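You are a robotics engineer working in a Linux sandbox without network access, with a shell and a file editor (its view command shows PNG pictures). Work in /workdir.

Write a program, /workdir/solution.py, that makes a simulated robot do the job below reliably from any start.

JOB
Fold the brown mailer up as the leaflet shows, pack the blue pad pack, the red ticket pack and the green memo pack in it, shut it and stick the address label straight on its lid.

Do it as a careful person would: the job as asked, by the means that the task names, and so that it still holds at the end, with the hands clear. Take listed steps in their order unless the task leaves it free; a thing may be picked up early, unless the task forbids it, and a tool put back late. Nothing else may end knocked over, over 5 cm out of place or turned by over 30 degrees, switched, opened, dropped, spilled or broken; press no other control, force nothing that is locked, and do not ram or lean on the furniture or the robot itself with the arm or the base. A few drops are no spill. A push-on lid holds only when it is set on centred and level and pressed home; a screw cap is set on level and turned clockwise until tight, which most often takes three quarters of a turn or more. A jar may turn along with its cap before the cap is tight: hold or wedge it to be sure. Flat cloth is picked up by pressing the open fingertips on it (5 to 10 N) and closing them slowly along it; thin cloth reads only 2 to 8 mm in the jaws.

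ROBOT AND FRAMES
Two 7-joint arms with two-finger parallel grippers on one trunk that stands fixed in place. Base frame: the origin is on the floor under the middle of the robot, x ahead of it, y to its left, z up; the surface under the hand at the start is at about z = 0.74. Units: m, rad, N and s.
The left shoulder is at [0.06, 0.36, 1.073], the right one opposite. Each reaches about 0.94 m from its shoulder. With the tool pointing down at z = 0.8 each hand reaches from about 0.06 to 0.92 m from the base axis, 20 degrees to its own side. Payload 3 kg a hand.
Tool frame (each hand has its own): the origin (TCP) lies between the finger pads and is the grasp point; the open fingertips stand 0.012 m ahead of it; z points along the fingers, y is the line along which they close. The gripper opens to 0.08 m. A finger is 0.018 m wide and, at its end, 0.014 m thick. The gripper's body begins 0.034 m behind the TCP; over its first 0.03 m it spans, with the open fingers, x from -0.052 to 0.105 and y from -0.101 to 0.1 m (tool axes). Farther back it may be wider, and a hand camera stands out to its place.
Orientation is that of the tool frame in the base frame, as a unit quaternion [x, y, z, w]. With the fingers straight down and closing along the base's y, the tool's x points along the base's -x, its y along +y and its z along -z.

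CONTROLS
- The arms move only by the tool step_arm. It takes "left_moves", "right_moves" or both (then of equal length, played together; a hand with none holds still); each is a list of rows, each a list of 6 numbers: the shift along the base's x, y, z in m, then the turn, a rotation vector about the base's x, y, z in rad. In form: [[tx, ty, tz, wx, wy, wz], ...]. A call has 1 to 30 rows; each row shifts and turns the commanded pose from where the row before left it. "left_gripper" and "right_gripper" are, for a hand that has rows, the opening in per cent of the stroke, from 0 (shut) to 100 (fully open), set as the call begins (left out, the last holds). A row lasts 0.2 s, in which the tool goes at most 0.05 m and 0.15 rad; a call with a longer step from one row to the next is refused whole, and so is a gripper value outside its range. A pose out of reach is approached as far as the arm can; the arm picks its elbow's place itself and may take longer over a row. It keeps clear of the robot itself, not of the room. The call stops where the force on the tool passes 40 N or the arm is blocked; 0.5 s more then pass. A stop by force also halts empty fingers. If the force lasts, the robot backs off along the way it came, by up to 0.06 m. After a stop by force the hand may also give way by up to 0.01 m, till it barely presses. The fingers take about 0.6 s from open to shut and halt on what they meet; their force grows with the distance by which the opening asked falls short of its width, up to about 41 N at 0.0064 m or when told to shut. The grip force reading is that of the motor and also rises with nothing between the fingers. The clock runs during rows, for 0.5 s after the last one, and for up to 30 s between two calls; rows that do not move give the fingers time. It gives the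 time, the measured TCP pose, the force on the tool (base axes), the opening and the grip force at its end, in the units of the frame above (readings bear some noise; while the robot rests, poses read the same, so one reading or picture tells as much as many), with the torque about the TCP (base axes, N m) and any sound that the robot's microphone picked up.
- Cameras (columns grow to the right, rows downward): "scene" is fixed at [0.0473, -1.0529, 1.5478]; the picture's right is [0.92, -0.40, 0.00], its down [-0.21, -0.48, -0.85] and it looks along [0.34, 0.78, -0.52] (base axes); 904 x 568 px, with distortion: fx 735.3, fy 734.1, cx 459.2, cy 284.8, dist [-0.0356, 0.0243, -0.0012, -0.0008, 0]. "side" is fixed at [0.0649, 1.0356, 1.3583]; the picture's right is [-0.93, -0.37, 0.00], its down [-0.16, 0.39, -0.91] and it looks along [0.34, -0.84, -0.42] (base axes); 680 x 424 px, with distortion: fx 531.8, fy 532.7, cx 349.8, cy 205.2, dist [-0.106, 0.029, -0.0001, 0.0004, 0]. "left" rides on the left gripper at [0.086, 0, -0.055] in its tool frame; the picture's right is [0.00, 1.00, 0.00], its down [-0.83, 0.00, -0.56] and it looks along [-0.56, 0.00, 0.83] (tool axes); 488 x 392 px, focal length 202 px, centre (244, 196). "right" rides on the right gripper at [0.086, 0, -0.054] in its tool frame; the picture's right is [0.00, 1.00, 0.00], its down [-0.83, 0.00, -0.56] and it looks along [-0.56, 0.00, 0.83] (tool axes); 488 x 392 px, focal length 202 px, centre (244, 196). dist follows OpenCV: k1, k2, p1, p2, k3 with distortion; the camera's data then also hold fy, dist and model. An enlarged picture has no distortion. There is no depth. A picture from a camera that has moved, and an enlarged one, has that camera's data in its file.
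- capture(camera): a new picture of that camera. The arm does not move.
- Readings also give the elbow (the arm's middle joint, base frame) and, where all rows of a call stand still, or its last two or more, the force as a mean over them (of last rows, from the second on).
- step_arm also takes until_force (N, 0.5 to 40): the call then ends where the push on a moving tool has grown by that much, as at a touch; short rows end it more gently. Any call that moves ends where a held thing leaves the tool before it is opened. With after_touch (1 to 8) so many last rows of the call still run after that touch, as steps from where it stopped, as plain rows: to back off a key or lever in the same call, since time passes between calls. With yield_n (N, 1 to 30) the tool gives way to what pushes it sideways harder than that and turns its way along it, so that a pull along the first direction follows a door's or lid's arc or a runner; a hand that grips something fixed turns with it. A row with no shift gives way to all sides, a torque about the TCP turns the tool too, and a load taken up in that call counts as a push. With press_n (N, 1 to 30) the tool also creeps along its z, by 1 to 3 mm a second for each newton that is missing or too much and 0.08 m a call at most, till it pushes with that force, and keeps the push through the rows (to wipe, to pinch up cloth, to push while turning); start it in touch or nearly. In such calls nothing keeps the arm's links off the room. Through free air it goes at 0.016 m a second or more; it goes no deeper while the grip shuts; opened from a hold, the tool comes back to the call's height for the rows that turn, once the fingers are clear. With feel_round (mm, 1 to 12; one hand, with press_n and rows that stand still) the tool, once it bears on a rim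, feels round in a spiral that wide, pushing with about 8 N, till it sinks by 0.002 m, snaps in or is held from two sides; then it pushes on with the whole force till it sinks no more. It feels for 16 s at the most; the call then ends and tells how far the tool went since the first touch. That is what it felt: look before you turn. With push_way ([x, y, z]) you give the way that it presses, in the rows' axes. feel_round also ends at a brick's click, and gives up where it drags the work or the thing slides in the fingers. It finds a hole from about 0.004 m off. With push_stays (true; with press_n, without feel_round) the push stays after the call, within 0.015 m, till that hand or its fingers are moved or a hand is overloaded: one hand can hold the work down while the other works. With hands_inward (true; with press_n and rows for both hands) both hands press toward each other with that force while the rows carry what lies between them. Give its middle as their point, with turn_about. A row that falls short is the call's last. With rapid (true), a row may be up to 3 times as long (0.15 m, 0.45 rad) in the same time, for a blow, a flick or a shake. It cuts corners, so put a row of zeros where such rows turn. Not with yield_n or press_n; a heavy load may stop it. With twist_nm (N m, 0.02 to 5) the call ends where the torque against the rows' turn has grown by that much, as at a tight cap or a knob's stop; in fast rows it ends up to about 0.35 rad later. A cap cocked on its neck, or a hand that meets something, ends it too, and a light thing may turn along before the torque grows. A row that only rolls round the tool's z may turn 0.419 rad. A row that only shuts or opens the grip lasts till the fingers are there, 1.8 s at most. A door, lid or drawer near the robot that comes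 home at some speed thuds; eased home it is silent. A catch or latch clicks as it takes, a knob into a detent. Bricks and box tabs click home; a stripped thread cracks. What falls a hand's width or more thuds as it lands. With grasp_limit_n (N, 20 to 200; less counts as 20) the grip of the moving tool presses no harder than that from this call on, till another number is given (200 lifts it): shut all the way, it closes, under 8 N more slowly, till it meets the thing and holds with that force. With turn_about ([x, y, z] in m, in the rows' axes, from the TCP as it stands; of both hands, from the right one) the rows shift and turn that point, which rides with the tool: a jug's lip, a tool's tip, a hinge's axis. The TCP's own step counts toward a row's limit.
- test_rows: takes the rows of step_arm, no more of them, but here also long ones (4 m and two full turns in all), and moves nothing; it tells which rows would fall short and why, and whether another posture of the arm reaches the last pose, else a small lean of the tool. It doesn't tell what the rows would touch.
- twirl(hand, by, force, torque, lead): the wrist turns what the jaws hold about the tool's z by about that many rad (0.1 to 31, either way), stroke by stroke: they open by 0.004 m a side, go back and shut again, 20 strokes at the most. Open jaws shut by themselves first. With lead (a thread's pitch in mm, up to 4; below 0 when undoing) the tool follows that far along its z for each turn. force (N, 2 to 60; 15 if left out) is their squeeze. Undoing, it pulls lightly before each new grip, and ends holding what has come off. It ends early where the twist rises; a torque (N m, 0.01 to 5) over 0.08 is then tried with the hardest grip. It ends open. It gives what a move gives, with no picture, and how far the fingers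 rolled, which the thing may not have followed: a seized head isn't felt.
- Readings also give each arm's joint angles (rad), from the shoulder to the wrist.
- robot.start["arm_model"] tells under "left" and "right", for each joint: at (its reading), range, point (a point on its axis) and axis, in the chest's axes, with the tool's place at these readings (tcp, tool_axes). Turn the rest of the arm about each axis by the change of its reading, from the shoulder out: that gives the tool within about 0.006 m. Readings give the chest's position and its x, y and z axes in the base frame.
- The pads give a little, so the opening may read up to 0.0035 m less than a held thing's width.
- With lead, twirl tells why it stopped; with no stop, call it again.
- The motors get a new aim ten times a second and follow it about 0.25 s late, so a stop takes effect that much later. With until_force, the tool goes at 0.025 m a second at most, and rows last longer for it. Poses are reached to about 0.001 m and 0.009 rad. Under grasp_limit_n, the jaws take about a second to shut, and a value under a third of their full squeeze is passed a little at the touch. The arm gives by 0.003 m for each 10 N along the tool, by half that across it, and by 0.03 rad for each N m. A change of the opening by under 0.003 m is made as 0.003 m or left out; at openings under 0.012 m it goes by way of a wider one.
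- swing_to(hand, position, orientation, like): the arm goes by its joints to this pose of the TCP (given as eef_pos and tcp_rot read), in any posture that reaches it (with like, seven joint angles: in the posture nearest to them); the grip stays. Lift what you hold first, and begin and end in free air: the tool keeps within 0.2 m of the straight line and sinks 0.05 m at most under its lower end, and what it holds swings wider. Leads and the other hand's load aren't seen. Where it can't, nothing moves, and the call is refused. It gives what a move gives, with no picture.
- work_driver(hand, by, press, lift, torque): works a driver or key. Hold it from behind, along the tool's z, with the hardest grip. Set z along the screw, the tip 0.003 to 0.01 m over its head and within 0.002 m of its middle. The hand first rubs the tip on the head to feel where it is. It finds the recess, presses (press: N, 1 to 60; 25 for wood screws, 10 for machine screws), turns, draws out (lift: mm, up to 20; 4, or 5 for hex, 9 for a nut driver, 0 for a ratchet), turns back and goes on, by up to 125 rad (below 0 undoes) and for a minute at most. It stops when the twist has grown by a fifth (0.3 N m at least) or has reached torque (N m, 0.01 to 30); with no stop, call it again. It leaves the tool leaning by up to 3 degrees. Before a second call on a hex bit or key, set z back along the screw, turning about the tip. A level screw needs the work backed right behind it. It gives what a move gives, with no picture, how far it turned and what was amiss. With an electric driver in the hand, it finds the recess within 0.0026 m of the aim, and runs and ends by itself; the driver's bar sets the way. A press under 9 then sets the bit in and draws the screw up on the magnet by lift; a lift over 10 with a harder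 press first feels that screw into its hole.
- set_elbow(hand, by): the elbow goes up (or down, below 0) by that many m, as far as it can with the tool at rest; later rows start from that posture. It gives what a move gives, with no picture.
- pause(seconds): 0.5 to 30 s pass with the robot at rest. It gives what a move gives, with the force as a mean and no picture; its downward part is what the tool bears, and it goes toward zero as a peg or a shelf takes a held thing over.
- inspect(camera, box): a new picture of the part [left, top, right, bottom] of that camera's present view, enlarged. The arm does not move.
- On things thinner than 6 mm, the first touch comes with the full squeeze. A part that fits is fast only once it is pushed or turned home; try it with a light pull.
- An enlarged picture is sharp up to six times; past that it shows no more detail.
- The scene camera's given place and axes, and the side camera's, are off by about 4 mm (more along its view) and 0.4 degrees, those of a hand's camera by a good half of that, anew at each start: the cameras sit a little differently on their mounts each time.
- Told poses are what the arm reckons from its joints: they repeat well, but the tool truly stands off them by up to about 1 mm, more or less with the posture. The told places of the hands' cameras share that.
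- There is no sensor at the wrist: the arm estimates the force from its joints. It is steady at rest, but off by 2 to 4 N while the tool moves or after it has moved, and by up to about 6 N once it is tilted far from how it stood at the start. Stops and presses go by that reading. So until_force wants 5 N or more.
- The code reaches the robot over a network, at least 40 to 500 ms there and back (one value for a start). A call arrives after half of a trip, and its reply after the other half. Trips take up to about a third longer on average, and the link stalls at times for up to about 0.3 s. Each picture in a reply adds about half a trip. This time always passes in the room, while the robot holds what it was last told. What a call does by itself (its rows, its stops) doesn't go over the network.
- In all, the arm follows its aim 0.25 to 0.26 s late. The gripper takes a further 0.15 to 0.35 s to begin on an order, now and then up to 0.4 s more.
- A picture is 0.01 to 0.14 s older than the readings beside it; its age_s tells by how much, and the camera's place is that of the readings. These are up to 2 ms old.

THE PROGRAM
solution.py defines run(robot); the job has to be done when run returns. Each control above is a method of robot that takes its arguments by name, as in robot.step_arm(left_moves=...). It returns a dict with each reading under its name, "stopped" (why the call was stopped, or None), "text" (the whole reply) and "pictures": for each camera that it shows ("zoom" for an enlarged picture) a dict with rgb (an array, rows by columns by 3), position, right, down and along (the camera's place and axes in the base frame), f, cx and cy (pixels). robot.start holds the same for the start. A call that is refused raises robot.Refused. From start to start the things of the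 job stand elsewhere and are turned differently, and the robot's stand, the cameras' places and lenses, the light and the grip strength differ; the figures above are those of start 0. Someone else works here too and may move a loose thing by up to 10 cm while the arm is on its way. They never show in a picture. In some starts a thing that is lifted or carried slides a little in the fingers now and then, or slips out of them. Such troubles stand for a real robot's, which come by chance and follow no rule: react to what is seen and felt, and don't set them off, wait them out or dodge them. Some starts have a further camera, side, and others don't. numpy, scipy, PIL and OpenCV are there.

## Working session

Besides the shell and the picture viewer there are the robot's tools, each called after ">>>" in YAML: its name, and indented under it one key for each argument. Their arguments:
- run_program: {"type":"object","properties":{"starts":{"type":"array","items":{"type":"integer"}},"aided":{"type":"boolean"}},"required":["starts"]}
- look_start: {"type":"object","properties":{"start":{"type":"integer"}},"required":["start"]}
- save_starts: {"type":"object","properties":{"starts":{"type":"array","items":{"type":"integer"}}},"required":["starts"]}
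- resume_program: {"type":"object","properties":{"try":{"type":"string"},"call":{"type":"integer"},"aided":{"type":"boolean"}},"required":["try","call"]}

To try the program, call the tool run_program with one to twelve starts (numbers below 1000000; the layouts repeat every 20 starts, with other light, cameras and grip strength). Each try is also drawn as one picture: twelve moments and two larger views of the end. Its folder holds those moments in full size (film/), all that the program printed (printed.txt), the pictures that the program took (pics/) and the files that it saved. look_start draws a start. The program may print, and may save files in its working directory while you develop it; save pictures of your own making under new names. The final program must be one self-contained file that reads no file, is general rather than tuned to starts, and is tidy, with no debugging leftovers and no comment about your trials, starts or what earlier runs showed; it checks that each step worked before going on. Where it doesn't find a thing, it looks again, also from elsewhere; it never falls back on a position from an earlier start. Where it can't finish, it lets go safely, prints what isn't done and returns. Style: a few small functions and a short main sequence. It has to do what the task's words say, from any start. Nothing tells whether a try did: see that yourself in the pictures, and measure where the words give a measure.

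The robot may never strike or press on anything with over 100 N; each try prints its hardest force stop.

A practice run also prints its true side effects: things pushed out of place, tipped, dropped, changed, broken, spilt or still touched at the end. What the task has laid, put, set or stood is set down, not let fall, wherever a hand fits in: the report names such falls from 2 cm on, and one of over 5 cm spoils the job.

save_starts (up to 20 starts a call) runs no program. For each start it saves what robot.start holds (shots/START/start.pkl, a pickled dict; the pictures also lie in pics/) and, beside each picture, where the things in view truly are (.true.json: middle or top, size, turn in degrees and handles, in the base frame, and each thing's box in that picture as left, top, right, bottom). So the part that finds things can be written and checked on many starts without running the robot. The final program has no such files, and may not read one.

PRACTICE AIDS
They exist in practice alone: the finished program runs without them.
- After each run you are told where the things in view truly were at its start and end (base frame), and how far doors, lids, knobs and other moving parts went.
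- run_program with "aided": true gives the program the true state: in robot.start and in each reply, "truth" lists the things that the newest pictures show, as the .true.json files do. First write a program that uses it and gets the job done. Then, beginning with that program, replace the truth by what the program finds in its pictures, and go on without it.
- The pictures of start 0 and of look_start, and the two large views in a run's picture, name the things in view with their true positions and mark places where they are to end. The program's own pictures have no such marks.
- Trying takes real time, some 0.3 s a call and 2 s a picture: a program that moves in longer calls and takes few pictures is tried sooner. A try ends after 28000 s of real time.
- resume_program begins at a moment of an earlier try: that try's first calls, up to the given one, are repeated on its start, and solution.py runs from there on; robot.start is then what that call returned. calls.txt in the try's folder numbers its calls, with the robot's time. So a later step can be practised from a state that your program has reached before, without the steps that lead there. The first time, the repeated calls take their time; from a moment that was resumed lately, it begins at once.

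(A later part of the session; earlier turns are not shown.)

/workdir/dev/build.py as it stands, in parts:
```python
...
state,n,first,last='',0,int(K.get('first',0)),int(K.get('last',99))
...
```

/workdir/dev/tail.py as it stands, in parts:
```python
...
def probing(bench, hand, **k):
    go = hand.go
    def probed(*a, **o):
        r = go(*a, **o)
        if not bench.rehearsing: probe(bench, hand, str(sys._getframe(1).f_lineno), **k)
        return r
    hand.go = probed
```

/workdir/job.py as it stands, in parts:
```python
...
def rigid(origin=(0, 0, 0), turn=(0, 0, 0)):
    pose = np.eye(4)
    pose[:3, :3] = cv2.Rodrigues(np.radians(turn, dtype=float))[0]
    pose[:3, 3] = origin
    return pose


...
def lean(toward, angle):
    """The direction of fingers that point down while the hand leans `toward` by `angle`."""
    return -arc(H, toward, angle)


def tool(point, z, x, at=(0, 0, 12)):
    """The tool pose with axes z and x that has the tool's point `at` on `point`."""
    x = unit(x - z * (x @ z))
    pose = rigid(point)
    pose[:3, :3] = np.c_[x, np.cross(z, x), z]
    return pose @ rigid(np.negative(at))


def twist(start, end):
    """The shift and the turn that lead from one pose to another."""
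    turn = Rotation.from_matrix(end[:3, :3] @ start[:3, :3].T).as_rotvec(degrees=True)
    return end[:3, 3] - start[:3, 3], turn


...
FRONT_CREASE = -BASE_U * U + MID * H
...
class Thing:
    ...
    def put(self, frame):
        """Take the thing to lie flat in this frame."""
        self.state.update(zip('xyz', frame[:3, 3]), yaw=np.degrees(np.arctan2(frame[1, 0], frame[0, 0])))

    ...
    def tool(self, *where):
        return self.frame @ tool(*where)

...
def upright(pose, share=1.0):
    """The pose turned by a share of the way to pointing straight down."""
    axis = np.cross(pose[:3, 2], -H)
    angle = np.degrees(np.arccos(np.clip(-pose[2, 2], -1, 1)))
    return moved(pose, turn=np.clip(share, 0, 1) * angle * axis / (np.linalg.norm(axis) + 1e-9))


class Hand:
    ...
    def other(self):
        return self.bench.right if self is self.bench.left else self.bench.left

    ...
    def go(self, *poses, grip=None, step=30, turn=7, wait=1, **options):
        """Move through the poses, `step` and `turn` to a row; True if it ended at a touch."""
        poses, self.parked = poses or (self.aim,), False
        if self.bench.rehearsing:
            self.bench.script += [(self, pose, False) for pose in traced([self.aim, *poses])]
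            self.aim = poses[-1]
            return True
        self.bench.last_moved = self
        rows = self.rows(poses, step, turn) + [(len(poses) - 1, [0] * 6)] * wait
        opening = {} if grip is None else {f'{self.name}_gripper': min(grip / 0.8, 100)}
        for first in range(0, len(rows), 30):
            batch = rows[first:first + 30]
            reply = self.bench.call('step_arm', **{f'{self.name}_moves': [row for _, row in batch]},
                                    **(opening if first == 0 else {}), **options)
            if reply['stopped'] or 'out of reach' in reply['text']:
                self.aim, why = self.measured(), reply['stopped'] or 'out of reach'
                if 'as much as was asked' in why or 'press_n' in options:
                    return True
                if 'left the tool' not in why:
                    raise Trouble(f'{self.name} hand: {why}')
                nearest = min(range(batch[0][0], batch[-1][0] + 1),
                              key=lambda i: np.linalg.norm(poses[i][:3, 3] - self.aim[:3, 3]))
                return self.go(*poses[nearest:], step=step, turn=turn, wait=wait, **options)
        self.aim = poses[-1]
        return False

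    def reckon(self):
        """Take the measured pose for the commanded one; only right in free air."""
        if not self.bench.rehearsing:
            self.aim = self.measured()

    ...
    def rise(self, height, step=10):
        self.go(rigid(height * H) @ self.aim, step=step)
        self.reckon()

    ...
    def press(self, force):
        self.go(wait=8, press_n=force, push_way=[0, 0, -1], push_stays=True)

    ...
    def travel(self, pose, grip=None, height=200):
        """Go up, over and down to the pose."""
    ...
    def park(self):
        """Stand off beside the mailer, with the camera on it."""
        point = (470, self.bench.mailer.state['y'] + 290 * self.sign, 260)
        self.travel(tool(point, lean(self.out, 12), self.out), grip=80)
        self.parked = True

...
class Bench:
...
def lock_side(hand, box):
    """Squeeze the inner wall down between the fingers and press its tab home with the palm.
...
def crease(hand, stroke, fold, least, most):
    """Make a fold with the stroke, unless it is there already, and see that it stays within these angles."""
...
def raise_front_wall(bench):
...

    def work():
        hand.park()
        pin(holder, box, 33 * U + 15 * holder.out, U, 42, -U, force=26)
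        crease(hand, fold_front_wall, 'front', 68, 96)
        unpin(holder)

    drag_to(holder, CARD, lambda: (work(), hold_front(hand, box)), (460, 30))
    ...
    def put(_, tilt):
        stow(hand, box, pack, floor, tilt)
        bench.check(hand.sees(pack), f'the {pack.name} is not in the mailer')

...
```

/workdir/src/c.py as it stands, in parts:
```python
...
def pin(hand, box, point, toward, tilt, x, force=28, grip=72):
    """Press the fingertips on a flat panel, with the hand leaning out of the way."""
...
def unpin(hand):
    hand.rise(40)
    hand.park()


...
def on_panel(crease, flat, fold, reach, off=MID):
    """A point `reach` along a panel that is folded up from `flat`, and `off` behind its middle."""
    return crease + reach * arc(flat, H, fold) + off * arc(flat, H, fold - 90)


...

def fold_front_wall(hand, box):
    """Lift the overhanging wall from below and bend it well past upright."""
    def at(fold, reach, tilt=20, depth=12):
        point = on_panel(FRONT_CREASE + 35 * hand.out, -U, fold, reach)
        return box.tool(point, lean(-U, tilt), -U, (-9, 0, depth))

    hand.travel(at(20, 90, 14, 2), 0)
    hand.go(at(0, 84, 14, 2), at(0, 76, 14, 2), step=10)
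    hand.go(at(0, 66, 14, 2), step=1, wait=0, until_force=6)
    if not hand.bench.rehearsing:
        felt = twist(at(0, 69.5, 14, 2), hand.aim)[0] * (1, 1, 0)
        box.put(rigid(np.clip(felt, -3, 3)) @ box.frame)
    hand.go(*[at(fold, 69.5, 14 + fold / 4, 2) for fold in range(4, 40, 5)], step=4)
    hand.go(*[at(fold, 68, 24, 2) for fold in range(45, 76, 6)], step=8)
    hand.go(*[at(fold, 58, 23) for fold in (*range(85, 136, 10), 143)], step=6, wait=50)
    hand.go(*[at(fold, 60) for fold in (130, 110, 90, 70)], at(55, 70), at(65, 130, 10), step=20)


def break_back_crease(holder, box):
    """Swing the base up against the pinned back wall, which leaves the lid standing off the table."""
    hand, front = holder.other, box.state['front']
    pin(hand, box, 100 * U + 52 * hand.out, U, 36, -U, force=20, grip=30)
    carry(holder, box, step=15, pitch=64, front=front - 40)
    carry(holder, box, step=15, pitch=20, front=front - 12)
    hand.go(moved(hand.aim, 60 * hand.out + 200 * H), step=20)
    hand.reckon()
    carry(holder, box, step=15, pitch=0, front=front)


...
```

```bash
cd /workdir; python - <<'E'
import sys,re; sys.path.insert(0,'dev'); from sub import sub
s=open('src/c.py').read()
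a=s.index('def fold_front_wall'); b=s.index('def break_back_crease')
s=s[:a]+'''def under_front(hand, box, fold, reach, tilt, depth=2):
    point = on_panel(FRONT_CREASE + 35 * hand.out, -U, fold, reach)
    return box.tool(point, lean(-U, tilt), -U, (-9, 0, depth))


def lift_front_wall(hand, box):
    """Feel for the edge of the overhanging wall and lift it far enough to break its crease."""
    def at(fold, reach):
        return under_front(hand, box, fold, reach, min(14 + fold / 4, 24))

    hand.travel(at(20, 90), 0)
    hand.go(at(0, 84), at(0, 76), step=10)
    hand.go(at(0, 66), step=1, wait=0, until_force=6)
    hand.other.press(12)
    if not hand.bench.rehearsing:
        felt = twist(at(0, 70), hand.aim)[0] * (1, 1, 0)
        box.put(rigid(np.clip(felt, -4, 4)) @ box.frame)
    hand.go(*[at(fold, 69) for fold in range(4, 40, 5)], step=4, wait=0)
    hand.go(*[at(fold, 68) for fold in (45, 52, 60)], step=8)
    hand.go(at(45, 70), at(30, 72), at(30, 90), step=15)


def fold_front_wall(hand, box):
    """Get under the lifted wall and bend it well past upright."""
    def at(*where):
        return under_front(hand, box, *where)

    hand.travel(at(25, 95, 16), 0)
    hand.go(at(12, 82, 16), *[at(fold, 66, min(14 + fold / 4, 24)) for fold in range(12, 76, 7)], step=8, wait=0)
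    hand.go(*[at(fold, 58, 23, 12) for fold in (*range(85, 136, 10), 143)], step=6, wait=50)
    hand.go(*[at(fold, 60, 20, 12) for fold in (130, 110, 90, 70)], at(55, 70, 20, 12), at(65, 130, 10, 12), step=20)


'''+s[b:]
open('src/c.py','w').write(s)
sub('d','''    def work():
        hand.park()
        pin(holder, box, 33 * U + 15 * holder.out, U, 42, -U, force=26)
        crease(hand, fold_front_wall, 'front', 68, 96)
        unpin(holder)
''','''    def pinned(u, force, stroke, least, most):
        pin(holder, box, u * U + 15 * holder.out, U, 42, -U, force)
        crease(hand, stroke, 'front', least, most)
        holder.rise(40)

    def work():
        hand.park()
        if box.state['front'] < 14:
            pinned(0, 12, lift_front_wall, 14, 48)
        pinned(33, 16, fold_front_wall, 68, 98)
        holder.park()
''')
sub('b','''                if 'as much as was asked' in why or 'press_n' in options:
''','''                if 'press_n' in options or ('until_force' in options and 'force' in why + 'force' * ('asked' in why)):
''')
sub('b','''                if 'press_n' in options or ('until_force' in options and 'force' in why + 'force' * ('asked' in why)):
''','''                if 'as much as was asked' in why or ('force' in why and 'until_force' in options) or 'press_n' in options:
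''')
E
python dev/build.py 080_start20 2 last=3 at=86 x=dev/e0.py 2>&1 | tail -1; cat dev/build.py
```

```text
FileNotFoundError: [Errno 2] No such file or directory: 'dev/e0.py'
"""python dev/build.py [run first] [last=N] [at=CALL] [x=extra.py] [v=1]: solution.py with dev hooks"""
import sys,glob,base64,pickle
A=[a for a in sys.argv[1:] if '=' not in a]; K=dict(a.split('=',1) for a in sys.argv[1:] if '=' in a)
job=''.join(open(f'/workdir/src/{c}.py').read() for c in 'abcd'); open('/workdir/job.py','w').write(job)
state,n,first,last='',0,int(K.get('first',0)),int(K.get('last',99))
if A:
    first=int(A[1]); f=glob.glob(f'/workdir/runs/{A[0]}*/state{first}.pkl')[0]; S=pickle.load(open(f,'rb'))
    if 'at' in K:
        S['n']=int(K['at'])
        for L in pickle.load(open(f.replace(f'state{first}','looks'),'rb')):
            for t in S['things']:
                if L['n']<=int(K.get('look',S['n'])) and L['before']['name']==t['name']: t['state'],t['slack']=L['after'],L['before']['slack']
    n=S['n']; state=base64.b64encode(pickle.dumps(S)).decode(); print('resume at call',n)
    first=int(K.get('first',first))
open('/workdir/solution.py','w').write(job+f'\nSTATE,BASE_CALL,FIRST,LAST,VERBOSE={state!r},{n},{first},{last},{K.get("v",0)}\n'+open('/workdir/dev/tail.py').read()+(open(K['x']).read() if 'x' in K else ''))
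```

```bash
cd /workdir; python dev/build.py 080_start20 2 at=86
```

```text
resume at call 86
```

>>> resume_program:
  try: "080_start20"
  call: 86
  aided: true

```text
start 20: the program ran to its end; ended at 1054 s after 349 calls; force stops 1, the hardest at 40 N; side effects: none; picture: runs/082_start20/film.png
truly, at the start (base frame, m): brown mailer middle [0.364, -0.102, 0.741], turned -110.0 degrees; blue pad pack middle [0.436, 0.201, 0.748], turned 97.0 degrees; brown mailer inside top [0.367, -0.104, 0.743], turned -110.0 degrees; red ticket pack middle [0.604, 0.192, 0.748], turned 84.0 degrees; green memo pack middle [0.326, 0.205, 0.748], turned 75.0 degrees; address label middle [0.532, -0.34, 0.816], turned -80.0 degrees; label feeder middle [0.584, -0.33, 0.777], turned -80.0 degrees; brown mailer right lid wing middle [0.492, -0.253, 0.741], turned to 0.0 degrees (shut 90.0, open 0.0); brown mailer right back ear middle [0.409, -0.228, 0.741], turned to 0.0 degrees (shut 90.0, open 0.0); brown mailer lid middle [0.526, -0.161, 0.741], turned to -0.0 degrees (shut 90.0, open 0.0); brown mailer back wall middle [0.446, -0.132, 0.741], turned to -0.0 degrees (shut 90.0, open 0.0); brown mailer tuck flap middle [0.603, -0.188, 0.741], turned to -0.0 degrees (shut 90.0, open 0.0); brown mailer right outer wall middle [0.323, -0.214, 0.741], turned to -0.0 degrees (shut 90.0, open 0.0); brown mailer right wall top middle [0.31, -0.251, 0.741], turned to -0.0 degrees (shut 90.0, open 0.0); brown mailer right inner wall middle [0.297, -0.286, 0.741], turned to -0.0 degrees (shut 90.0, open 0.0); brown mailer left lid wing middle [0.558, -0.068, 0.741], turned to 0.0 degrees (shut 90.0, open 0.0)
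truly, at the end (base frame, m): brown mailer middle [0.538, 0.084, 0.741], turned -104.0 degrees; blue pad pack middle [0.734, 0.234, 0.748], turned 180.0 degrees; brown mailer inside top [0.542, 0.083, 0.743], turned -104.0 degrees; red ticket pack middle [0.574, 0.261, 0.748], turned 24.0 degrees; green memo pack middle [0.325, 0.222, 0.748], turned 68.0 degrees; address label middle [0.532, -0.34, 0.816], turned -80.0 degrees; brown mailer right lid wing middle [0.566, -0.024, 0.862], turned to -1.3 degrees (shut 90.0, open 0.0); label feeder middle [0.584, -0.33, 0.777], turned -80.0 degrees; brown mailer left lid wing middle [0.614, 0.166, 0.862], turned to -1.1 degrees (shut 90.0, open 0.0); brown mailer left wall top middle [0.557, 0.162, 0.813], turned to 90.4 degrees (shut 90.0, open 0.0); brown mailer right wall top middle [0.518, 0.006, 0.812], turned to 91.0 degrees (shut 90.0, open 0.0); brown mailer left front ear middle [0.529, 0.169, 0.776], turned to 89.5 degrees (shut 90.0, open 0.0); brown mailer tuck flap middle [0.588, 0.071, 0.944], turned to 6.2 degrees (shut 90.0, open 0.0); brown mailer left outer wall middle [0.558, 0.165, 0.777], turned to 89.6 degrees (shut 90.0, open 0.0); brown mailer right outer wall middle [0.517, 0.003, 0.777], turned to 89.6 degrees (shut 90.0, open 0.0); brown mailer left inner wall middle [0.556, 0.158, 0.778], turned to 89.1 degrees (shut 90.0, open 0.0)
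truly, parts that move: brown mailer right lid wing turns from 90 (shut) to 0 (open) degrees: 0 at the start, -11.9 to 0.3 on the way, -1.3 at the end; brown mailer right back ear turns from 90 (shut) to 0 (open) degrees: 0 at the start, -21.7 to 168.7 on the way, 89.5 at the end; brown mailer lid turns from 90 (shut) to 0 (open) degrees: -0 at the start, -1.9 to 11.8 on the way, -0.8 at the end; brown mailer back wall turns from 90 (shut) to 0 (open) degrees: -0 at the start, -0 to 145.7 on the way, 89.5 at the end; brown mailer tuck flap turns from 90 (shut) to 0 (open) degrees: -0 at the start, -0 to 21 on the way, 6.2 at the end; brown mailer right outer wall turns from 90 (shut) to 0 (open) degrees: -0 at the start, -0 to 90.4 on the way, 89.6 at the end; brown mailer right wall top turns from 90 (shut) to 0 (open) degrees: -0 at the start, -0.5 to 98.2 on the way, 91 at the end; brown mailer right inner wall turns from 90 (shut) to 0 (open) degrees: -0 at the start, -0 to 112.2 on the way, 88.4 at the end
   #228 raise_side stopped in row 6 (left hand): the held thing left the tool; the commanded pose is now the  []
   #231 lock_side stopped in row 4 (left hand): the held thing left the tool; the commanded pose is now the  []
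   #300 lock_side stopped in row 5 (right hand): the held thing left the tool; the commanded pose is now the []
close the right side: the right side wall did not lock
close the right side: the right side wall did not lock
   #432 lock_side stopped in row 2 (right hand): the force on the tool passed its limit at 40 N (the reading []
close the right side: right hand: stopped in row 2 (right hand): the force on the tool passed its limit at 40 N (the readings are from after the stop); the commanded pose
NOT DONE
```

```bash
cd /workdir; grep -v " blue \| green " runs/082_start20/log.txt | cut -c1-170 | sed -n 1,75p
```

```text
== 2 raise the front wall #86 179s cpu 0
 #88 179s locate_all brown [345.5  -5.1 -21.9] q1.00 s0.98 err[ 0.5 -0.1  0.1] 
 #88 179s locate_all red [540.1 262.9  -0. ] q0.90 s0.75 err[ 0.1 -2.1 -0. ]
  place [347.5   4.9 -21.9]
 #93 189s pin brown [345.2  -7.1 -21.8] q0.89 s0.79 err[ 0.2 -2.1  0.2] 
 #106 223s crease brown [348.1  -8.4 -21.3] q0.86 s0.79 err[ 0.1 -2.4 -0.3] front=26/26
 #110 228s pin brown [348.4  -7.7 -21.3] q0.79 s0.79 err[ 0.4 -1.7 -0.3] 
 #122 270s crease brown [348.6 -10.9 -21. ] q0.69 s0.80 err[-0.4 -3.9 -0. ] front=88/84
== 3 raise the back wall #124 277s cpu 3
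 #126 277s locate_all brown [349.5  -7.5 -21.1] q1.00 s0.96 err[ 0.5 -0.5 -0.1] 
 #126 277s locate_all red [540.2 263.1  -0.2] q0.90 s0.75 err[ 0.2 -1.9 -0.2]
  place [462.   28.    7.5]
 #130 287s hold_front brown [348.7  -7.  -21.4] q0.97 s0.95 err[-0.3 -0.  -0.4] 
 #137 300s action brown [462.3  25.9   6.8] q0.96 s0.91 err[ 0.3 -1.1 -0.2] 
 #141 309s pin brown [463.1  25.8   6.4] q0.87 s0.48 err[ 0.1 -1.2 -0.6] 
 #155 343s pin brown [462.   22.4   5.4] q0.73 s0.62 err[ 2.  -0.6 -0.6] tilt2 back=37/33
 #165 378s work brown [458.6  21.2   5.7] q0.95 s0.82 err[ 0.6 -0.8 -0.3] back=79/79
 #174 414s crease brown [457.5  21.2   6. ] q0.91 s0.64 err[-0.5 -0.8 -0. ] back=86/86 rbe=0/-9
== 4 close the left side #176 420s cpu 9
 #178 420s locate_all brown [457.7  21.5   6.1] q0.89 s0.84 err[-0.3 -0.5  0.1] lbe=0/-9 rbe=0/-9
 #178 420s locate_all red [540.3 262.8   0.1] q0.78 s0.67 err[ 0.3 -2.2  0.1]
  place [498. -44. -15.]
 #182 428s hold_front brown [457.   20.2   5.9] q0.90 s0.66 err[-1.  -1.8 -0.1] lbe=0/-9 rbe=0/-9
 #189 440s action brown [497.6 -44.1 -15.2] q0.91 s0.82 err[-0.4 -1.1 -0.2] rbe=0/-9
 #200 474s crease brown [497.2 -44.2 -15. ] q0.99 s0.88 err[-0.8 -1.2 -0. ] back=71/71 lbe=80 rbe=0/-8
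 #208 498s crease brown [497.  -44.9 -15.3] q0.99 s0.89 err[-1.  -1.9 -0.3] lfe=89/90 lbe=79/89 rbe=0/-8
   #228 raise_side stopped in row 6 (left hand): the held thing left the tool; the commanded pose is now the  []
   #231 lock_side stopped in row 4 (left hand): the held thing left the tool; the commanded pose is now the  []
   #238 lock_side  ['heard: click']
   #238 lock_side left F [-3.5  0.8 17.2]
== 5 close the right side #246 599s cpu 13
 #248 599s locate_all brown [497.7 -46.8 -15.3] q0.96 s0.91 err[-0.3 -1.8 -0.3] rbe=0/-8
 #248 599s locate_all red [573.5 257.4  24.5] q0.86 s0.71 err[-0.5 -3.6  0.5]
  place [522.  76. -15.]
 #252 610s hold_front brown [497.4 -47.9 -15.5] q0.95 s0.82 err[-0.6 -2.9 -0.5] rbe=0/-8
 #259 624s action brown [523.   76.6 -15.1] q0.96 s0.64 err[ 0.  -1.4 -0.1] 
 #271 660s crease brown [522.2  76.5 -15.5] q1.00 s0.66 err[ 0.2 -1.5 -0.5] back=87/88 rbe=103/99
 #279 687s crease brown [522.   76.5 -15.3] q1.00 s0.68 err[-0.  -2.5 -0.3] rfe=91/90
   #300 lock_side stopped in row 5 (right hand): the held thing left the tool; the commanded pose is now the []
   #307 lock_side right F [-5.6 -4.3 22.2]
   #310 lock_side right F [-5.  -3.8 25. ]
   #313 lock_side right F [-6.5 -4.  29.2]
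   #316 lock_side right F [-8.  -3.7 32. ]
   #319 lock_side right F [-5.3 -4.2 28.8]
   #320 lock_side  ['heard: click']
close the right side: the right side wall did not lock
 #326 798s locate_all brown [534.6  80.6 -15. ] q1.00 s0.79 err[ 0.6 -1.4 -0. ] rbe=102/90 router=88/90 rtop=62/90 rinner=55/89
 #326 798s locate_all red [573.  257.8  24.9] q0.87 s0.75 err[-1.  -3.2  0.9]
  place [522.  76. -15.]
 #329 806s hold_front brown [533.8  80.4 -15.1] q1.00 s0.68 err[-0.2 -1.6 -0.1] rbe=102/90 router=94/90 rtop=66/90
 #336 818s action brown [520.3  75.8 -15.6] q1.00 s0.61 err[-0.7 -1.2 -0.6] 
   #363 lock_side right F [-3.  -1.6 20.5]
   #366 lock_side right F [-3.8 -2.2 23.4]
   #369 lock_side right F [-3.7 -3.3 30.8]
   #372 lock_side right F [-2.8 -2.4 27.5]
   #375 lock_side right F [-5.2 -3.2 28.8]
close the right side: the right side wall did not lock
 #382 927s locate_all brown [535.8  82.4 -15.3] q0.99 s0.77 err[-0.2 -1.6 -0.3] rbe=102/90 router=87/90 rtop=65/92 rinner=57/87
 #382 927s locate_all red [572.9 257.6  25.1] q0.87 s0.75 err[-1.1 -3.4  1.1]
  place [522.  76. -15.]
 #385 934s hold_front brown [535.2  82.3 -15.3] q1.00 s0.66 err[-0.8 -1.7 -0.3] rtop=69/92
 #392 946s action brown [521.8  76.8 -15.2] q1.00 s0.61 err[-0.2 -1.2 -0.2] 
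   #419 lock_side right F [-3.1 -0.8 22.6]
   #422 lock_side right F [-2.5 -1.3 26.1]
   #425 lock_side right F [-4.5 -4.3 28.5]
   #428 lock_side right F [-4.8 -3.5 27.2]
   #431 lock_side right F [-5.  -4.2 30.3]
   #432 lock_side stopped in row 2 (right hand): the force on the tool passed its limit at 40 N (the reading []
close the right side: right hand: stopped in row 2 (right hand): the force on the tool passed its limit at 40 N (the readings are from after the stop); the commanded pose
NOT DONE
```

```bash
cd /workdir; cat > dev/e.py <<'E'
def SETUP(bench):
    box, hand = bench.mailer, bench.right
    probing(bench, hand)
    lock_side(hand, box)
E
sed -n 294,306p runs/082_start20/calls.txt | tr '\n' ';'; python dev/build.py 082_start20 5 last=0 at=299 look=279 x=dev/e.py
```

```text
294 725.3 s step_arm;295 727.7 s step_arm;296 730.4 s step_arm;297 732.0 s step_arm;298 734.9 s step_arm;299 736.3 s step_arm;300 737.7 s step_arm;301 739.2 s step_arm;302 741.0 s step_arm;303 743.1 s step_arm;304 744.6 s step_arm;305 746.6 s step_arm;306 749.9 s step_arm;resume at call 299
```

>>> resume_program:
  try: "082_start20"
  call: 299
  aided: true

```text
start 20: the program ran to its end; ended at 778 s after 32 calls; force stops 0; side effects: none; picture: runs/083_start20/film.png
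truly, at the start (base frame, m): brown mailer middle [0.364, -0.102, 0.741], turned -110.0 degrees; blue pad pack middle [0.436, 0.201, 0.748], turned 97.0 degrees; brown mailer inside top [0.367, -0.104, 0.743], turned -110.0 degrees; red ticket pack middle [0.604, 0.192, 0.748], turned 84.0 degrees; green memo pack middle [0.326, 0.205, 0.748], turned 75.0 degrees; address label middle [0.532, -0.34, 0.816], turned -80.0 degrees; label feeder middle [0.584, -0.33, 0.777], turned -80.0 degrees; brown mailer right lid wing middle [0.492, -0.253, 0.741], turned to 0.0 degrees (shut 90.0, open 0.0); brown mailer right back ear middle [0.409, -0.228, 0.741], turned to 0.0 degrees (shut 90.0, open 0.0); brown mailer lid middle [0.526, -0.161, 0.741], turned to -0.0 degrees (shut 90.0, open 0.0); brown mailer back wall middle [0.446, -0.132, 0.741], turned to -0.0 degrees (shut 90.0, open 0.0); brown mailer tuck flap middle [0.603, -0.188, 0.741], turned to -0.0 degrees (shut 90.0, open 0.0); brown mailer right outer wall middle [0.323, -0.214, 0.741], turned to -0.0 degrees (shut 90.0, open 0.0); brown mailer right wall top middle [0.31, -0.251, 0.741], turned to -0.0 degrees (shut 90.0, open 0.0); brown mailer right inner wall middle [0.297, -0.286, 0.741], turned to -0.0 degrees (shut 90.0, open 0.0); brown mailer left lid wing middle [0.558, -0.068, 0.741], turned to 0.0 degrees (shut 90.0, open 0.0)
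truly, at the end (base frame, m): brown mailer middle [0.531, 0.078, 0.741], turned -105.0 degrees; blue pad pack middle [0.734, 0.234, 0.748], turned 180.0 degrees; brown mailer inside top [0.535, 0.077, 0.743], turned -105.0 degrees; red ticket pack middle [0.574, 0.261, 0.748], turned 24.0 degrees; green memo pack middle [0.325, 0.222, 0.748], turned 68.0 degrees; address label middle [0.532, -0.34, 0.816], turned -80.0 degrees; brown mailer right wall top middle [0.51, 0.0, 0.812], turned to 90.8 degrees (shut 90.0, open 0.0); brown mailer right lid wing middle [0.558, -0.031, 0.862], turned to -1.4 degrees (shut 90.0, open 0.0); brown mailer right inner wall middle [0.511, 0.004, 0.778], turned to 88.6 degrees (shut 90.0, open 0.0); brown mailer right outer wall middle [0.509, -0.003, 0.777], turned to 89.6 degrees (shut 90.0, open 0.0); brown mailer right front ear middle [0.482, 0.008, 0.776], turned to 89.5 degrees (shut 90.0, open 0.0); brown mailer right back ear middle [0.538, -0.007, 0.776], turned to 89.5 degrees (shut 90.0, open 0.0); brown mailer lid middle [0.583, 0.064, 0.862], turned to -0.8 degrees (shut 90.0, open 0.0); brown mailer front wall middle [0.481, 0.091, 0.777], turned to 89.9 degrees (shut 90.0, open 0.0); brown mailer tuck flap middle [0.582, 0.064, 0.944], turned to 6.2 degrees (shut 90.0, open 0.0); brown mailer back wall middle [0.581, 0.064, 0.777], turned to 89.1 degrees (shut 90.0, open 0.0)
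truly, parts that move: brown mailer right lid wing turns from 90 (shut) to 0 (open) degrees: 0 at the start, -12.3 to 0.3 on the way, -1.4 at the end; brown mailer right back ear turns from 90 (shut) to 0 (open) degrees: 0 at the start, -21.7 to 167.3 on the way, 89.5 at the end; brown mailer lid turns from 90 (shut) to 0 (open) degrees: -0 at the start, -1.7 to 11.7 on the way, -0.8 at the end; brown mailer back wall turns from 90 (shut) to 0 (open) degrees: -0 at the start, -0 to 145.7 on the way, 89.1 at the end; brown mailer tuck flap turns from 90 (shut) to 0 (open) degrees: -0 at the start, -0 to 20.6 on the way, 6.2 at the end; brown mailer right outer wall turns from 90 (shut) to 0 (open) degrees: -0 at the start, -0 to 90.4 on the way, 89.6 at the end; brown mailer right wall top turns from 90 (shut) to 0 (open) degrees: -0 at the start, -0.5 to 98.9 on the way, 90.8 at the end; brown mailer right inner wall turns from 90 (shut) to 0 (open) degrees: -0 at the start, -0 to 116.3 on the way, 88.6 at the end
#301 1162 tab51.9,3.9 tip72.2,28.5  90 98 62 b88 f90 t0 [5 1 3] w32 g2 [ 0 -1  0] 
   #302 probed stopped in row 5 (right hand): the held thing left the tool; the commanded pose is now the []
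#304 610 tab57.5,4.3 tip75.1,29.5  89 83 81 b88 f90 t0 [5 1 3] w28 g1 [-1  1  0] 
#305 1164 tab57.6,4.3 tip75.1,29.5  89 84 81 b88 f90 t0 [5 1 3] w28 g1 [-1  1  0] 
#307 1164 tab75.5,2.9 tip78.2,30.4  90 70 109 b88 f90 t0 [6 4 2] w14 g5 [0 0 2] 
#309 1164 tab76.9,2.9 tip79.3,30.8  90 69 111 b88 f90 t0 [5 3 3] w12 g29 [ 0 -1  0] 
#311 1165 tab76.9,3.5 tip80.4,31.7  90 64 116 b88 f90 t0 [6 0 3] w9 g29 [1 0 0] 
#313 620 tab70.5,3.1 tip80.1,31.9  90 71 104 b88 f90 t0 [ 6 -1  3] w14 g0 [0 0 1] 
#315 1168 tab71.0,3.0 tip79.1,30.2  90 71 104 b88 f90 t0 [6 0 2] w12 g29 [-4 -4 22] 
#317 620 tab71.7,3.0 tip79.2,30.3  90 70 105 b88 f90 t0 [6 0 2] w12 g29 [-3 -4 23] 
#319 620 tab75.5,2.9 tip79.0,30.4  90 70 109 b89 f90 t0 [7 1 2] w13 g0 [ 0 -1  3] 
#321 1168 tab75.3,2.8 tip77.5,30.2  90 70 109 b89 f90 t0 [7 1 2] w13 g0 [-5 -8 27] 
#323 620 tab75.6,2.9 tip77.1,30.6  90 69 110 b89 f90 t0 [7 2 2] w10 g29 [-5 -5 27] 
#325 620 tab75.8,2.2 tip77.3,30.5  90 76 104 b89 f90 t0 [6 3 2] w13 g0 [0 0 0] 
#327 1168 tab75.9,0.4 tip74.6,28.2  90 90 89 b89 f90 t0 [7 4 2] w13 g0 [-7 -7 30] CLICK
#329 1175 tab75.7,0.5 tip75.3,28.1  90 91 89 b89 f90 t0 [8 4 3] w40 g0 [2 0 8] 
#331 1176 tab75.7,0.5 tip77.2,112.6  90 91 89 b89 f90 t0 [8 4 2] w40 g0 [0 0 0] 
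END #331 778s cpu 0
```

```bash
cd /workdir; cat > dev/e.py <<'E'
def SETUP(bench):
    box, hand = bench.mailer, bench.right
    def astride(tilt, opening, height, depth):
        point = 7 * U + 85 * hand.out + height * H
        return box.tool(point, lean(hand.out, tilt), -U, (0, hand.sign * opening / 2, depth))
    hand.go(astride(-13, 34, 50, -6), step=6)
    for opening, grip in ((28, 28), (22, 22), (19, 0)):
        hand.go(astride(-13, opening, 50, -6), grip=grip, step=2, wait=3)
    probing(bench, hand)
    hand.go(astride(0, 10, 32, 12), step=6, wait=2)
    for force in (22, 27, 30):
        hand.go(wait=8, press_n=force)
        hand.go(grip=13, wait=10, press_n=force)
        if bench.clicks: break
        hand.reckon()
        hand.go(astride(0, 10, 32, 12), step=6, wait=2)
        hand.grip(0)
E
python dev/build.py 082_start20 5 last=0 at=299 look=279 x=dev/e.py
```

```text
resume at call 299
```

>>> resume_program:
  try: "082_start20"
  call: 299
  aided: true

```text
start 20: the program ran to its end; ended at 752 s after 11 calls; force stops 0; side effects: mailer lid is still touched; mailer right dust is still touched; mailer right roll is still touched; picture: runs/084_start20/film.png
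truly, at the start (base frame, m): brown mailer middle [0.364, -0.102, 0.741], turned -110.0 degrees; blue pad pack middle [0.436, 0.201, 0.748], turned 97.0 degrees; brown mailer inside top [0.367, -0.104, 0.743], turned -110.0 degrees; red ticket pack middle [0.604, 0.192, 0.748], turned 84.0 degrees; green memo pack middle [0.326, 0.205, 0.748], turned 75.0 degrees; address label middle [0.532, -0.34, 0.816], turned -80.0 degrees; label feeder middle [0.584, -0.33, 0.777], turned -80.0 degrees; brown mailer right lid wing middle [0.492, -0.253, 0.741], turned to 0.0 degrees (shut 90.0, open 0.0); brown mailer right back ear middle [0.409, -0.228, 0.741], turned to 0.0 degrees (shut 90.0, open 0.0); brown mailer lid middle [0.526, -0.161, 0.741], turned to -0.0 degrees (shut 90.0, open 0.0); brown mailer back wall middle [0.446, -0.132, 0.741], turned to -0.0 degrees (shut 90.0, open 0.0); brown mailer tuck flap middle [0.603, -0.188, 0.741], turned to -0.0 degrees (shut 90.0, open 0.0); brown mailer right outer wall middle [0.323, -0.214, 0.741], turned to -0.0 degrees (shut 90.0, open 0.0); brown mailer right wall top middle [0.31, -0.251, 0.741], turned to -0.0 degrees (shut 90.0, open 0.0); brown mailer right inner wall middle [0.297, -0.286, 0.741], turned to -0.0 degrees (shut 90.0, open 0.0); brown mailer left lid wing middle [0.558, -0.068, 0.741], turned to 0.0 degrees (shut 90.0, open 0.0)
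truly, at the end (base frame, m): brown mailer middle [0.528, 0.076, 0.741], turned -105.0 degrees; blue pad pack middle [0.734, 0.234, 0.748], turned 180.0 degrees; red ticket pack middle [0.574, 0.261, 0.748], turned 24.0 degrees; green memo pack middle [0.325, 0.222, 0.748], turned 68.0 degrees; address label middle [0.532, -0.34, 0.816], turned -80.0 degrees; brown mailer right inner wall middle [0.508, 0.003, 0.778], turned to 87.3 degrees (shut 90.0, open 0.0); brown mailer right outer wall middle [0.506, -0.004, 0.777], turned to 90.4 degrees (shut 90.0, open 0.0); brown mailer right front ear middle [0.479, 0.007, 0.776], turned to 90.1 degrees (shut 90.0, open 0.0); brown mailer right wall top middle [0.507, -0.001, 0.812], turned to 92.1 degrees (shut 90.0, open 0.0); brown mailer back wall middle [0.579, 0.062, 0.777], turned to 88.4 degrees (shut 90.0, open 0.0); brown mailer front wall middle [0.479, 0.09, 0.777], turned to 90.0 degrees (shut 90.0, open 0.0); brown mailer right lid wing middle [0.556, -0.034, 0.862], turned to -1.4 degrees (shut 90.0, open 0.0); brown mailer lid middle [0.582, 0.061, 0.862], turned to -1.0 degrees (shut 90.0, open 0.0); brown mailer left inner wall middle [0.549, 0.15, 0.778], turned to 88.8 degrees (shut 90.0, open 0.0); brown mailer left back ear middle [0.578, 0.145, 0.776], turned to 89.4 degrees (shut 90.0, open 0.0); brown mailer left outer wall middle [0.551, 0.156, 0.777], turned to 89.6 degrees (shut 90.0, open 0.0)
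truly, parts that move: brown mailer right lid wing turns from 90 (shut) to 0 (open) degrees: 0 at the start, -1.4 to 0 on the way, -1.4 at the end; brown mailer right back ear turns from 90 (shut) to 0 (open) degrees: 0 at the start, 0 to 0 on the way, 0 at the end; brown mailer lid turns from 90 (shut) to 0 (open) degrees: -0 at the start, -1.3 to -0 on the way, -1 at the end; brown mailer back wall turns from 90 (shut) to 0 (open) degrees: -0 at the start, -0 to 88.4 on the way, 88.4 at the end; brown mailer tuck flap turns from 90 (shut) to 0 (open) degrees: -0 at the start, -0 to -0 on the way, -0 at the end; brown mailer right outer wall turns from 90 (shut) to 0 (open) degrees: -0 at the start, -0 to 90.4 on the way, 90.4 at the end; brown mailer right wall top turns from 90 (shut) to 0 (open) degrees: -0 at the start, -0 to 98.7 on the way, 92.1 at the end; brown mailer right inner wall turns from 90 (shut) to 0 (open) degrees: -0 at the start, -0 to 113.6 on the way, 87.3 at the end
   #301 SETUP stopped in row 5 (right hand): the held thing left the tool; the commanded pose is now the []
#306 1807 tab76.9,3.2 tip80.5,32.0  90 66 114 b88 f90 t0 [6 0 4] w9 g29 [0 0 0] 
#308 1809 tab77.0,3.0 tip79.2,30.6  90 68 112 b88 f90 t0 [6 1 2] w9 g29 [-4 -6 21] 
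#310 1810 tab75.8,0.2 tip77.4,28.3  90 92 87 b88 f90 t0 [6 1 2] w13 g0 [-5 -2 23] CLICK
END #310 752s cpu 0
```

```bash
cd /workdir; python - <<'E'
import sys,re; sys.path.insert(0,'dev'); from sub import sub
sub('c','''    hand.go(astride(0, 10, 32, 12), step=6, wait=2)
    for force in (22, 27, 30, 30, 30):
        hand.grip(13)
        hand.go(wait=12, press_n=force)
        if hand.bench.clicks > clicks:
            break
        hand.grip(0)
    locked = hand.bench.rehearsing or hand.bench.clicks > clicks
    for fold in ('outer', 'top', 'inner'):
        (box.fix if locked else box.expect)(f'{hand.name} {fold}', 90 if locked else 55)
    hand.go(astride(0, 10, 42, 12), grip=40, step=6, wait=3)
    hand.go(box.tool(80 * hand.out + 130 * H, -H, -U))
''','''    for force in (22, 26, 28, 30, 30):
        hand.go(astride(0, 10, 32, 12), grip=0, step=6, wait=5)
        hand.go(wait=8, press_n=force)
        hand.go(grip=13, wait=12, press_n=force)
        hand.reckon()
        if hand.bench.clicks > clicks:
            break
    hand.go(astride(0, 10, 42, 12), grip=40, step=6, wait=3)
    locked = hand.bench.rehearsing or hand.bench.clicks > clicks
    for fold in ('outer', 'top', 'inner'):
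        (box.fix if locked else box.expect)(f'{hand.name} {fold}', 90 if locked else 55)
    hand.go(box.tool(80 * hand.out + 130 * H, -H, -U))
''')
E
python dev/build.py 082_start20 5
```

```text
resume at call 246
```

>>> resume_program:
  try: "082_start20"
  call: 246
  aided: true

```text
start 20: the program ran to its end; ended at 1210 s after 264 calls; force stops 0; side effects: none; picture: runs/085_start20/film.png
truly, at the start (base frame, m): brown mailer middle [0.364, -0.102, 0.741], turned -110.0 degrees; blue pad pack middle [0.436, 0.201, 0.748], turned 97.0 degrees; brown mailer inside top [0.367, -0.104, 0.743], turned -110.0 degrees; red ticket pack middle [0.604, 0.192, 0.748], turned 84.0 degrees; green memo pack middle [0.326, 0.205, 0.748], turned 75.0 degrees; address label middle [0.532, -0.34, 0.816], turned -80.0 degrees; label feeder middle [0.584, -0.33, 0.777], turned -80.0 degrees; brown mailer right lid wing middle [0.492, -0.253, 0.741], turned to 0.0 degrees (shut 90.0, open 0.0); brown mailer right back ear middle [0.409, -0.228, 0.741], turned to 0.0 degrees (shut 90.0, open 0.0); brown mailer lid middle [0.526, -0.161, 0.741], turned to -0.0 degrees (shut 90.0, open 0.0); brown mailer back wall middle [0.446, -0.132, 0.741], turned to -0.0 degrees (shut 90.0, open 0.0); brown mailer tuck flap middle [0.603, -0.188, 0.741], turned to -0.0 degrees (shut 90.0, open 0.0); brown mailer right outer wall middle [0.323, -0.214, 0.741], turned to -0.0 degrees (shut 90.0, open 0.0); brown mailer right wall top middle [0.31, -0.251, 0.741], turned to -0.0 degrees (shut 90.0, open 0.0); brown mailer right inner wall middle [0.297, -0.286, 0.741], turned to -0.0 degrees (shut 90.0, open 0.0); brown mailer left lid wing middle [0.558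, -0.068, 0.741], turned to 0.0 degrees (shut 90.0, open 0.0)
truly, at the end (base frame, m): brown mailer middle [0.482, -0.013, 0.741], turned -93.0 degrees; blue pad pack middle [0.484, -0.018, 0.751], turned -92.0 degrees; brown mailer inside top [0.486, -0.013, 0.743], turned -93.0 degrees; red ticket pack middle [0.483, -0.017, 0.767], turned 86.0 degrees; green memo pack middle [0.483, -0.014, 0.783], turned 86.0 degrees; address label middle [0.532, -0.34, 0.816], turned -80.0 degrees; label feeder middle [0.584, -0.33, 0.777], turned -80.0 degrees; brown mailer left wall top middle [0.486, 0.068, 0.813], turned to 87.4 degrees (shut 90.0, open 0.0); brown mailer right wall top middle [0.477, -0.093, 0.813], turned to 89.5 degrees (shut 90.0, open 0.0); brown mailer left lid wing middle [0.483, 0.054, 0.796], turned to 101.5 degrees (shut 90.0, open 0.0); brown mailer right lid wing middle [0.476, -0.082, 0.795], turned to 95.7 degrees (shut 90.0, open 0.0); brown mailer left outer wall middle [0.486, 0.071, 0.777], turned to 89.6 degrees (shut 90.0, open 0.0); brown mailer left front ear middle [0.457, 0.069, 0.776], turned to 89.5 degrees (shut 90.0, open 0.0); brown mailer right outer wall middle [0.477, -0.096, 0.777], turned to 89.6 degrees (shut 90.0, open 0.0); brown mailer left inner wall middle [0.486, 0.064, 0.778], turned to 92.0 degrees (shut 90.0, open 0.0); brown mailer right inner wall middle [0.478, -0.089, 0.778], turned to 89.9 degrees (shut 90.0, open 0.0)
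truly, parts that move: brown mailer right lid wing turns from 90 (shut) to 0 (open) degrees: 0 at the start, -11.9 to 171.1 on the way, 95.7 at the end; brown mailer right back ear turns from 90 (shut) to 0 (open) degrees: 0 at the start, -21.7 to 166.7 on the way, 90 at the end; brown mailer lid turns from 90 (shut) to 0 (open) degrees: -0 at the start, -103 to 80.1 on the way, 79.7 at the end; brown mailer back wall turns from 90 (shut) to 0 (open) degrees: -0 at the start, -0 to 145.7 on the way, 90.6 at the end; brown mailer tuck flap turns from 90 (shut) to 0 (open) degrees: -0 at the start, -0 to 114.1 on the way, 98.5 at the end; brown mailer right outer wall turns from 90 (shut) to 0 (open) degrees: -0 at the start, -0 to 90.4 on the way, 89.6 at the end; brown mailer right wall top turns from 90 (shut) to 0 (open) degrees: -0 at the start, -0.5 to 98.8 on the way, 89.5 at the end; brown mailer right inner wall turns from 90 (shut) to 0 (open) degrees: -0 at the start, -0 to 112.5 on the way, 89.9 at the end
   #300 lock_side stopped in row 5 (right hand): the held thing left the tool; the commanded pose is now the []
shut the lid: the fold "lid" stands at -65 degrees
shut the lid: the fold "lid" stands at 82 degrees
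shut the lid: the fold "lid" stands at 86 degrees
NOT DONE
```

```bash
cd /workdir; sed -n '/== 6/,$p' runs/085_start20/log.txt | grep -v "locate_all [brg][lre][ude]" | cut -c1-170; ls runs/085_start20/film | tail -4
```

```text
== 6 fold the right wing #309 760s cpu 6
 #311 760s locate_all brown [528.9  72.1 -15.3] q1.00 s0.79 err[-0.1 -1.9  0.7] 
  place [534.   -8.    7.5]
 #315 772s hold_side brown [532.8  72.6 -15.4] q0.93 s0.68 err[ 3.8 -1.4  0.6] front=85/90
 #321 783s action brown [530.8 -10.1   7.6] q0.97 s0.86 err[ 0.8 -2.1 -0.4] 
 #330 809s crease brown [530.2  -9.6   8. ] q0.99 s0.82 err[-0.8 -1.6  0. ] rwing=98/96
== 7 fold the left wing and the tuck #333 819s cpu 8
 #335 819s locate_all brown [530.6  -8.8   7.9] q1.00 s0.93 err[-0.4 -0.8 -0.1] 
  place [510.   40.   -7.5]
 #339 829s hold_side brown [530.6  -9.3   7.8] q0.96 s0.73 err[-0.4 -1.3 -0.2] 
 #345 839s action brown [509.2  41.1  -6.8] q0.94 s0.73 err[-0.8  0.1  0.2] 
 #354 864s crease brown [509.6  40.9  -7.4] q0.93 s0.80 err[-1.4  0.9  0.6] lwing=97/93
 #364 890s crease brown [509.9  40.3  -7.8] q0.92 s0.62 err[-0.1  0.3 -0.8] lid=-61/-57 tuck=61/60 lwing=98/93
== 8 put the packs in #367 899s cpu 12
 #369 899s locate_all brown [510.9  39.   -7.8] q1.00 s0.84 err[ 0.9 -1.  -0.8] lwing=98/93
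  place [486. -20.   0.]
 #373 908s hold_front brown [510.1  38.4  -7.6] q1.00 s0.84 err[ 0.1 -1.6 -0.6] lwing=98/93
 #380 920s action brown [484.7 -18.8  -0.4] q1.00 s0.80 err[-0.3 -1.8 -0.4] lwing=98/93
 #386 934s pin_rim brown [485.5 -17.6  -0.8] q0.88 s0.88 err[-0.5 -0.6 -0.8] lwing=98/93
 #391 941s put_in brown [485.9 -17.2  -1.2] q0.78 s0.68 err[-0.1 -0.2 -1.2] 
 #391 941s put_in blue [734.3 231.2  -0.6] q0.97 s0.62 err[ 0.3 -2.8 -0.6]
 #395 952s fetch blue [736.2 235.3  -0.3] q0.75 s0.54 err[ 2.2  1.3 -0.3]
 #398 955s fetch blue [737.8 235.4  -0.6] q0.67 s0.50 err[ 3.8  1.4 -0.6]
 #410 983s put_in brown [485.8 -16.7  -1.1] q0.78 s0.79 err[-0.2 -0.7 -1.1] lwing=98/93
 #410 983s put_in red [573.1 257.5  24.6] q0.88 s0.71 err[-0.9 -3.5  0.6]
 #413 989s fetch red [575.3 261.4  24.5] q0.88 s0.46 err[1.3 0.4 0.5]
 #425 1016s put_in brown [486.  -16.4  -1.2] q0.75 s0.71 err[ 0.  -0.4 -1.2] 
 #425 1016s put_in green [326.  220.6  67.5] q0.91 s0.54 err[ 1.  -1.4 -0.5]
 #429 1023s fetch green [325.6 223.   67. ] q0.86 s0.50 err[ 0.6  1.  -1. ]
== 9 shut the lid #441 1053s cpu 18
 #443 1053s shut_lid brown [486.1 -16.2  -0.5] q0.99 s0.77 err[ 0.1 -1.2 -0.5] lwing=98/102
 #446 1058s pin_rim brown [485.7 -16.1  -0.8] q0.88 s0.88 err[-0.3 -1.1 -0.8] lwing=98/102
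 #451 1066s work brown [486.1 -15.6  -1.1] q0.79 s0.66 err[ 0.1 -0.6 -1.1] 
 #458 1089s crease brown [485.5 -15.8  -0.5] q0.79 s0.52 err[-0.5 -0.8 -0.5] lid=-65/30
shut the lid: the fold "lid" stands at -65 degrees
   #459 let_go right F [ 0.4 -0.6 18.8]
 #463 1098s shut_lid brown [483.8 -15.2  -1.8] q0.85 s0.41 err[-0.2 -1.2  0.2] lid=-61/30
 #466 1104s pin_rim brown [483.2 -15.2  -1.9] q0.87 s0.61 err[-0.8 -1.2  0.1] lid=-58/30
 #471 1111s work brown [483.3 -15.   -2.1] q0.79 s0.50 err[-0.7 -1.  -0.1] lid=-62/30
 #478 1135s crease brown [483.2 -14.7  -1.8] q0.81 s0.86 err[-0.8 -0.7  0.2] lid=38/35 tuck=55/59
   #483 tuck_in left F [ 0.4  1.6 18.3]
 #487 1157s crease brown [483.3 -14.6  -2. ] q0.89 s0.93 err[-0.7 -0.6  0. ] lid=82/80 tuck=90/98
shut the lid: the fold "lid" stands at 82 degrees
   #488 let_go right F [ 1.4 -0.9 19.1]
 #492 1166s shut_lid brown [480.9 -14.6  -2.7] q1.00 s0.91 err[-0.1 -0.6  0.3] tuck=90/98
 #495 1171s pin_rim brown [480.6 -14.4  -2.9] q0.91 s0.93 err[-0.4 -0.4  0.1] tuck=90/98
 #500 1179s work brown [480.8 -14.3  -2.9] q0.85 s0.96 err[-0.2 -0.3  0.1] tuck=90/98
 #507 1201s crease brown [481.  -13.9  -3. ] q0.85 s0.95 err[-1.  -0.9  0. ] lid=86/80 tuck=90/98
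shut the lid: the fold "lid" stands at 86 degrees
   #508 let_go right F [ 1.9 -0.2 18.6]
NOT DONE
08_755s.png
09_893s.png
10_1044s.png
11_1210s.png
```

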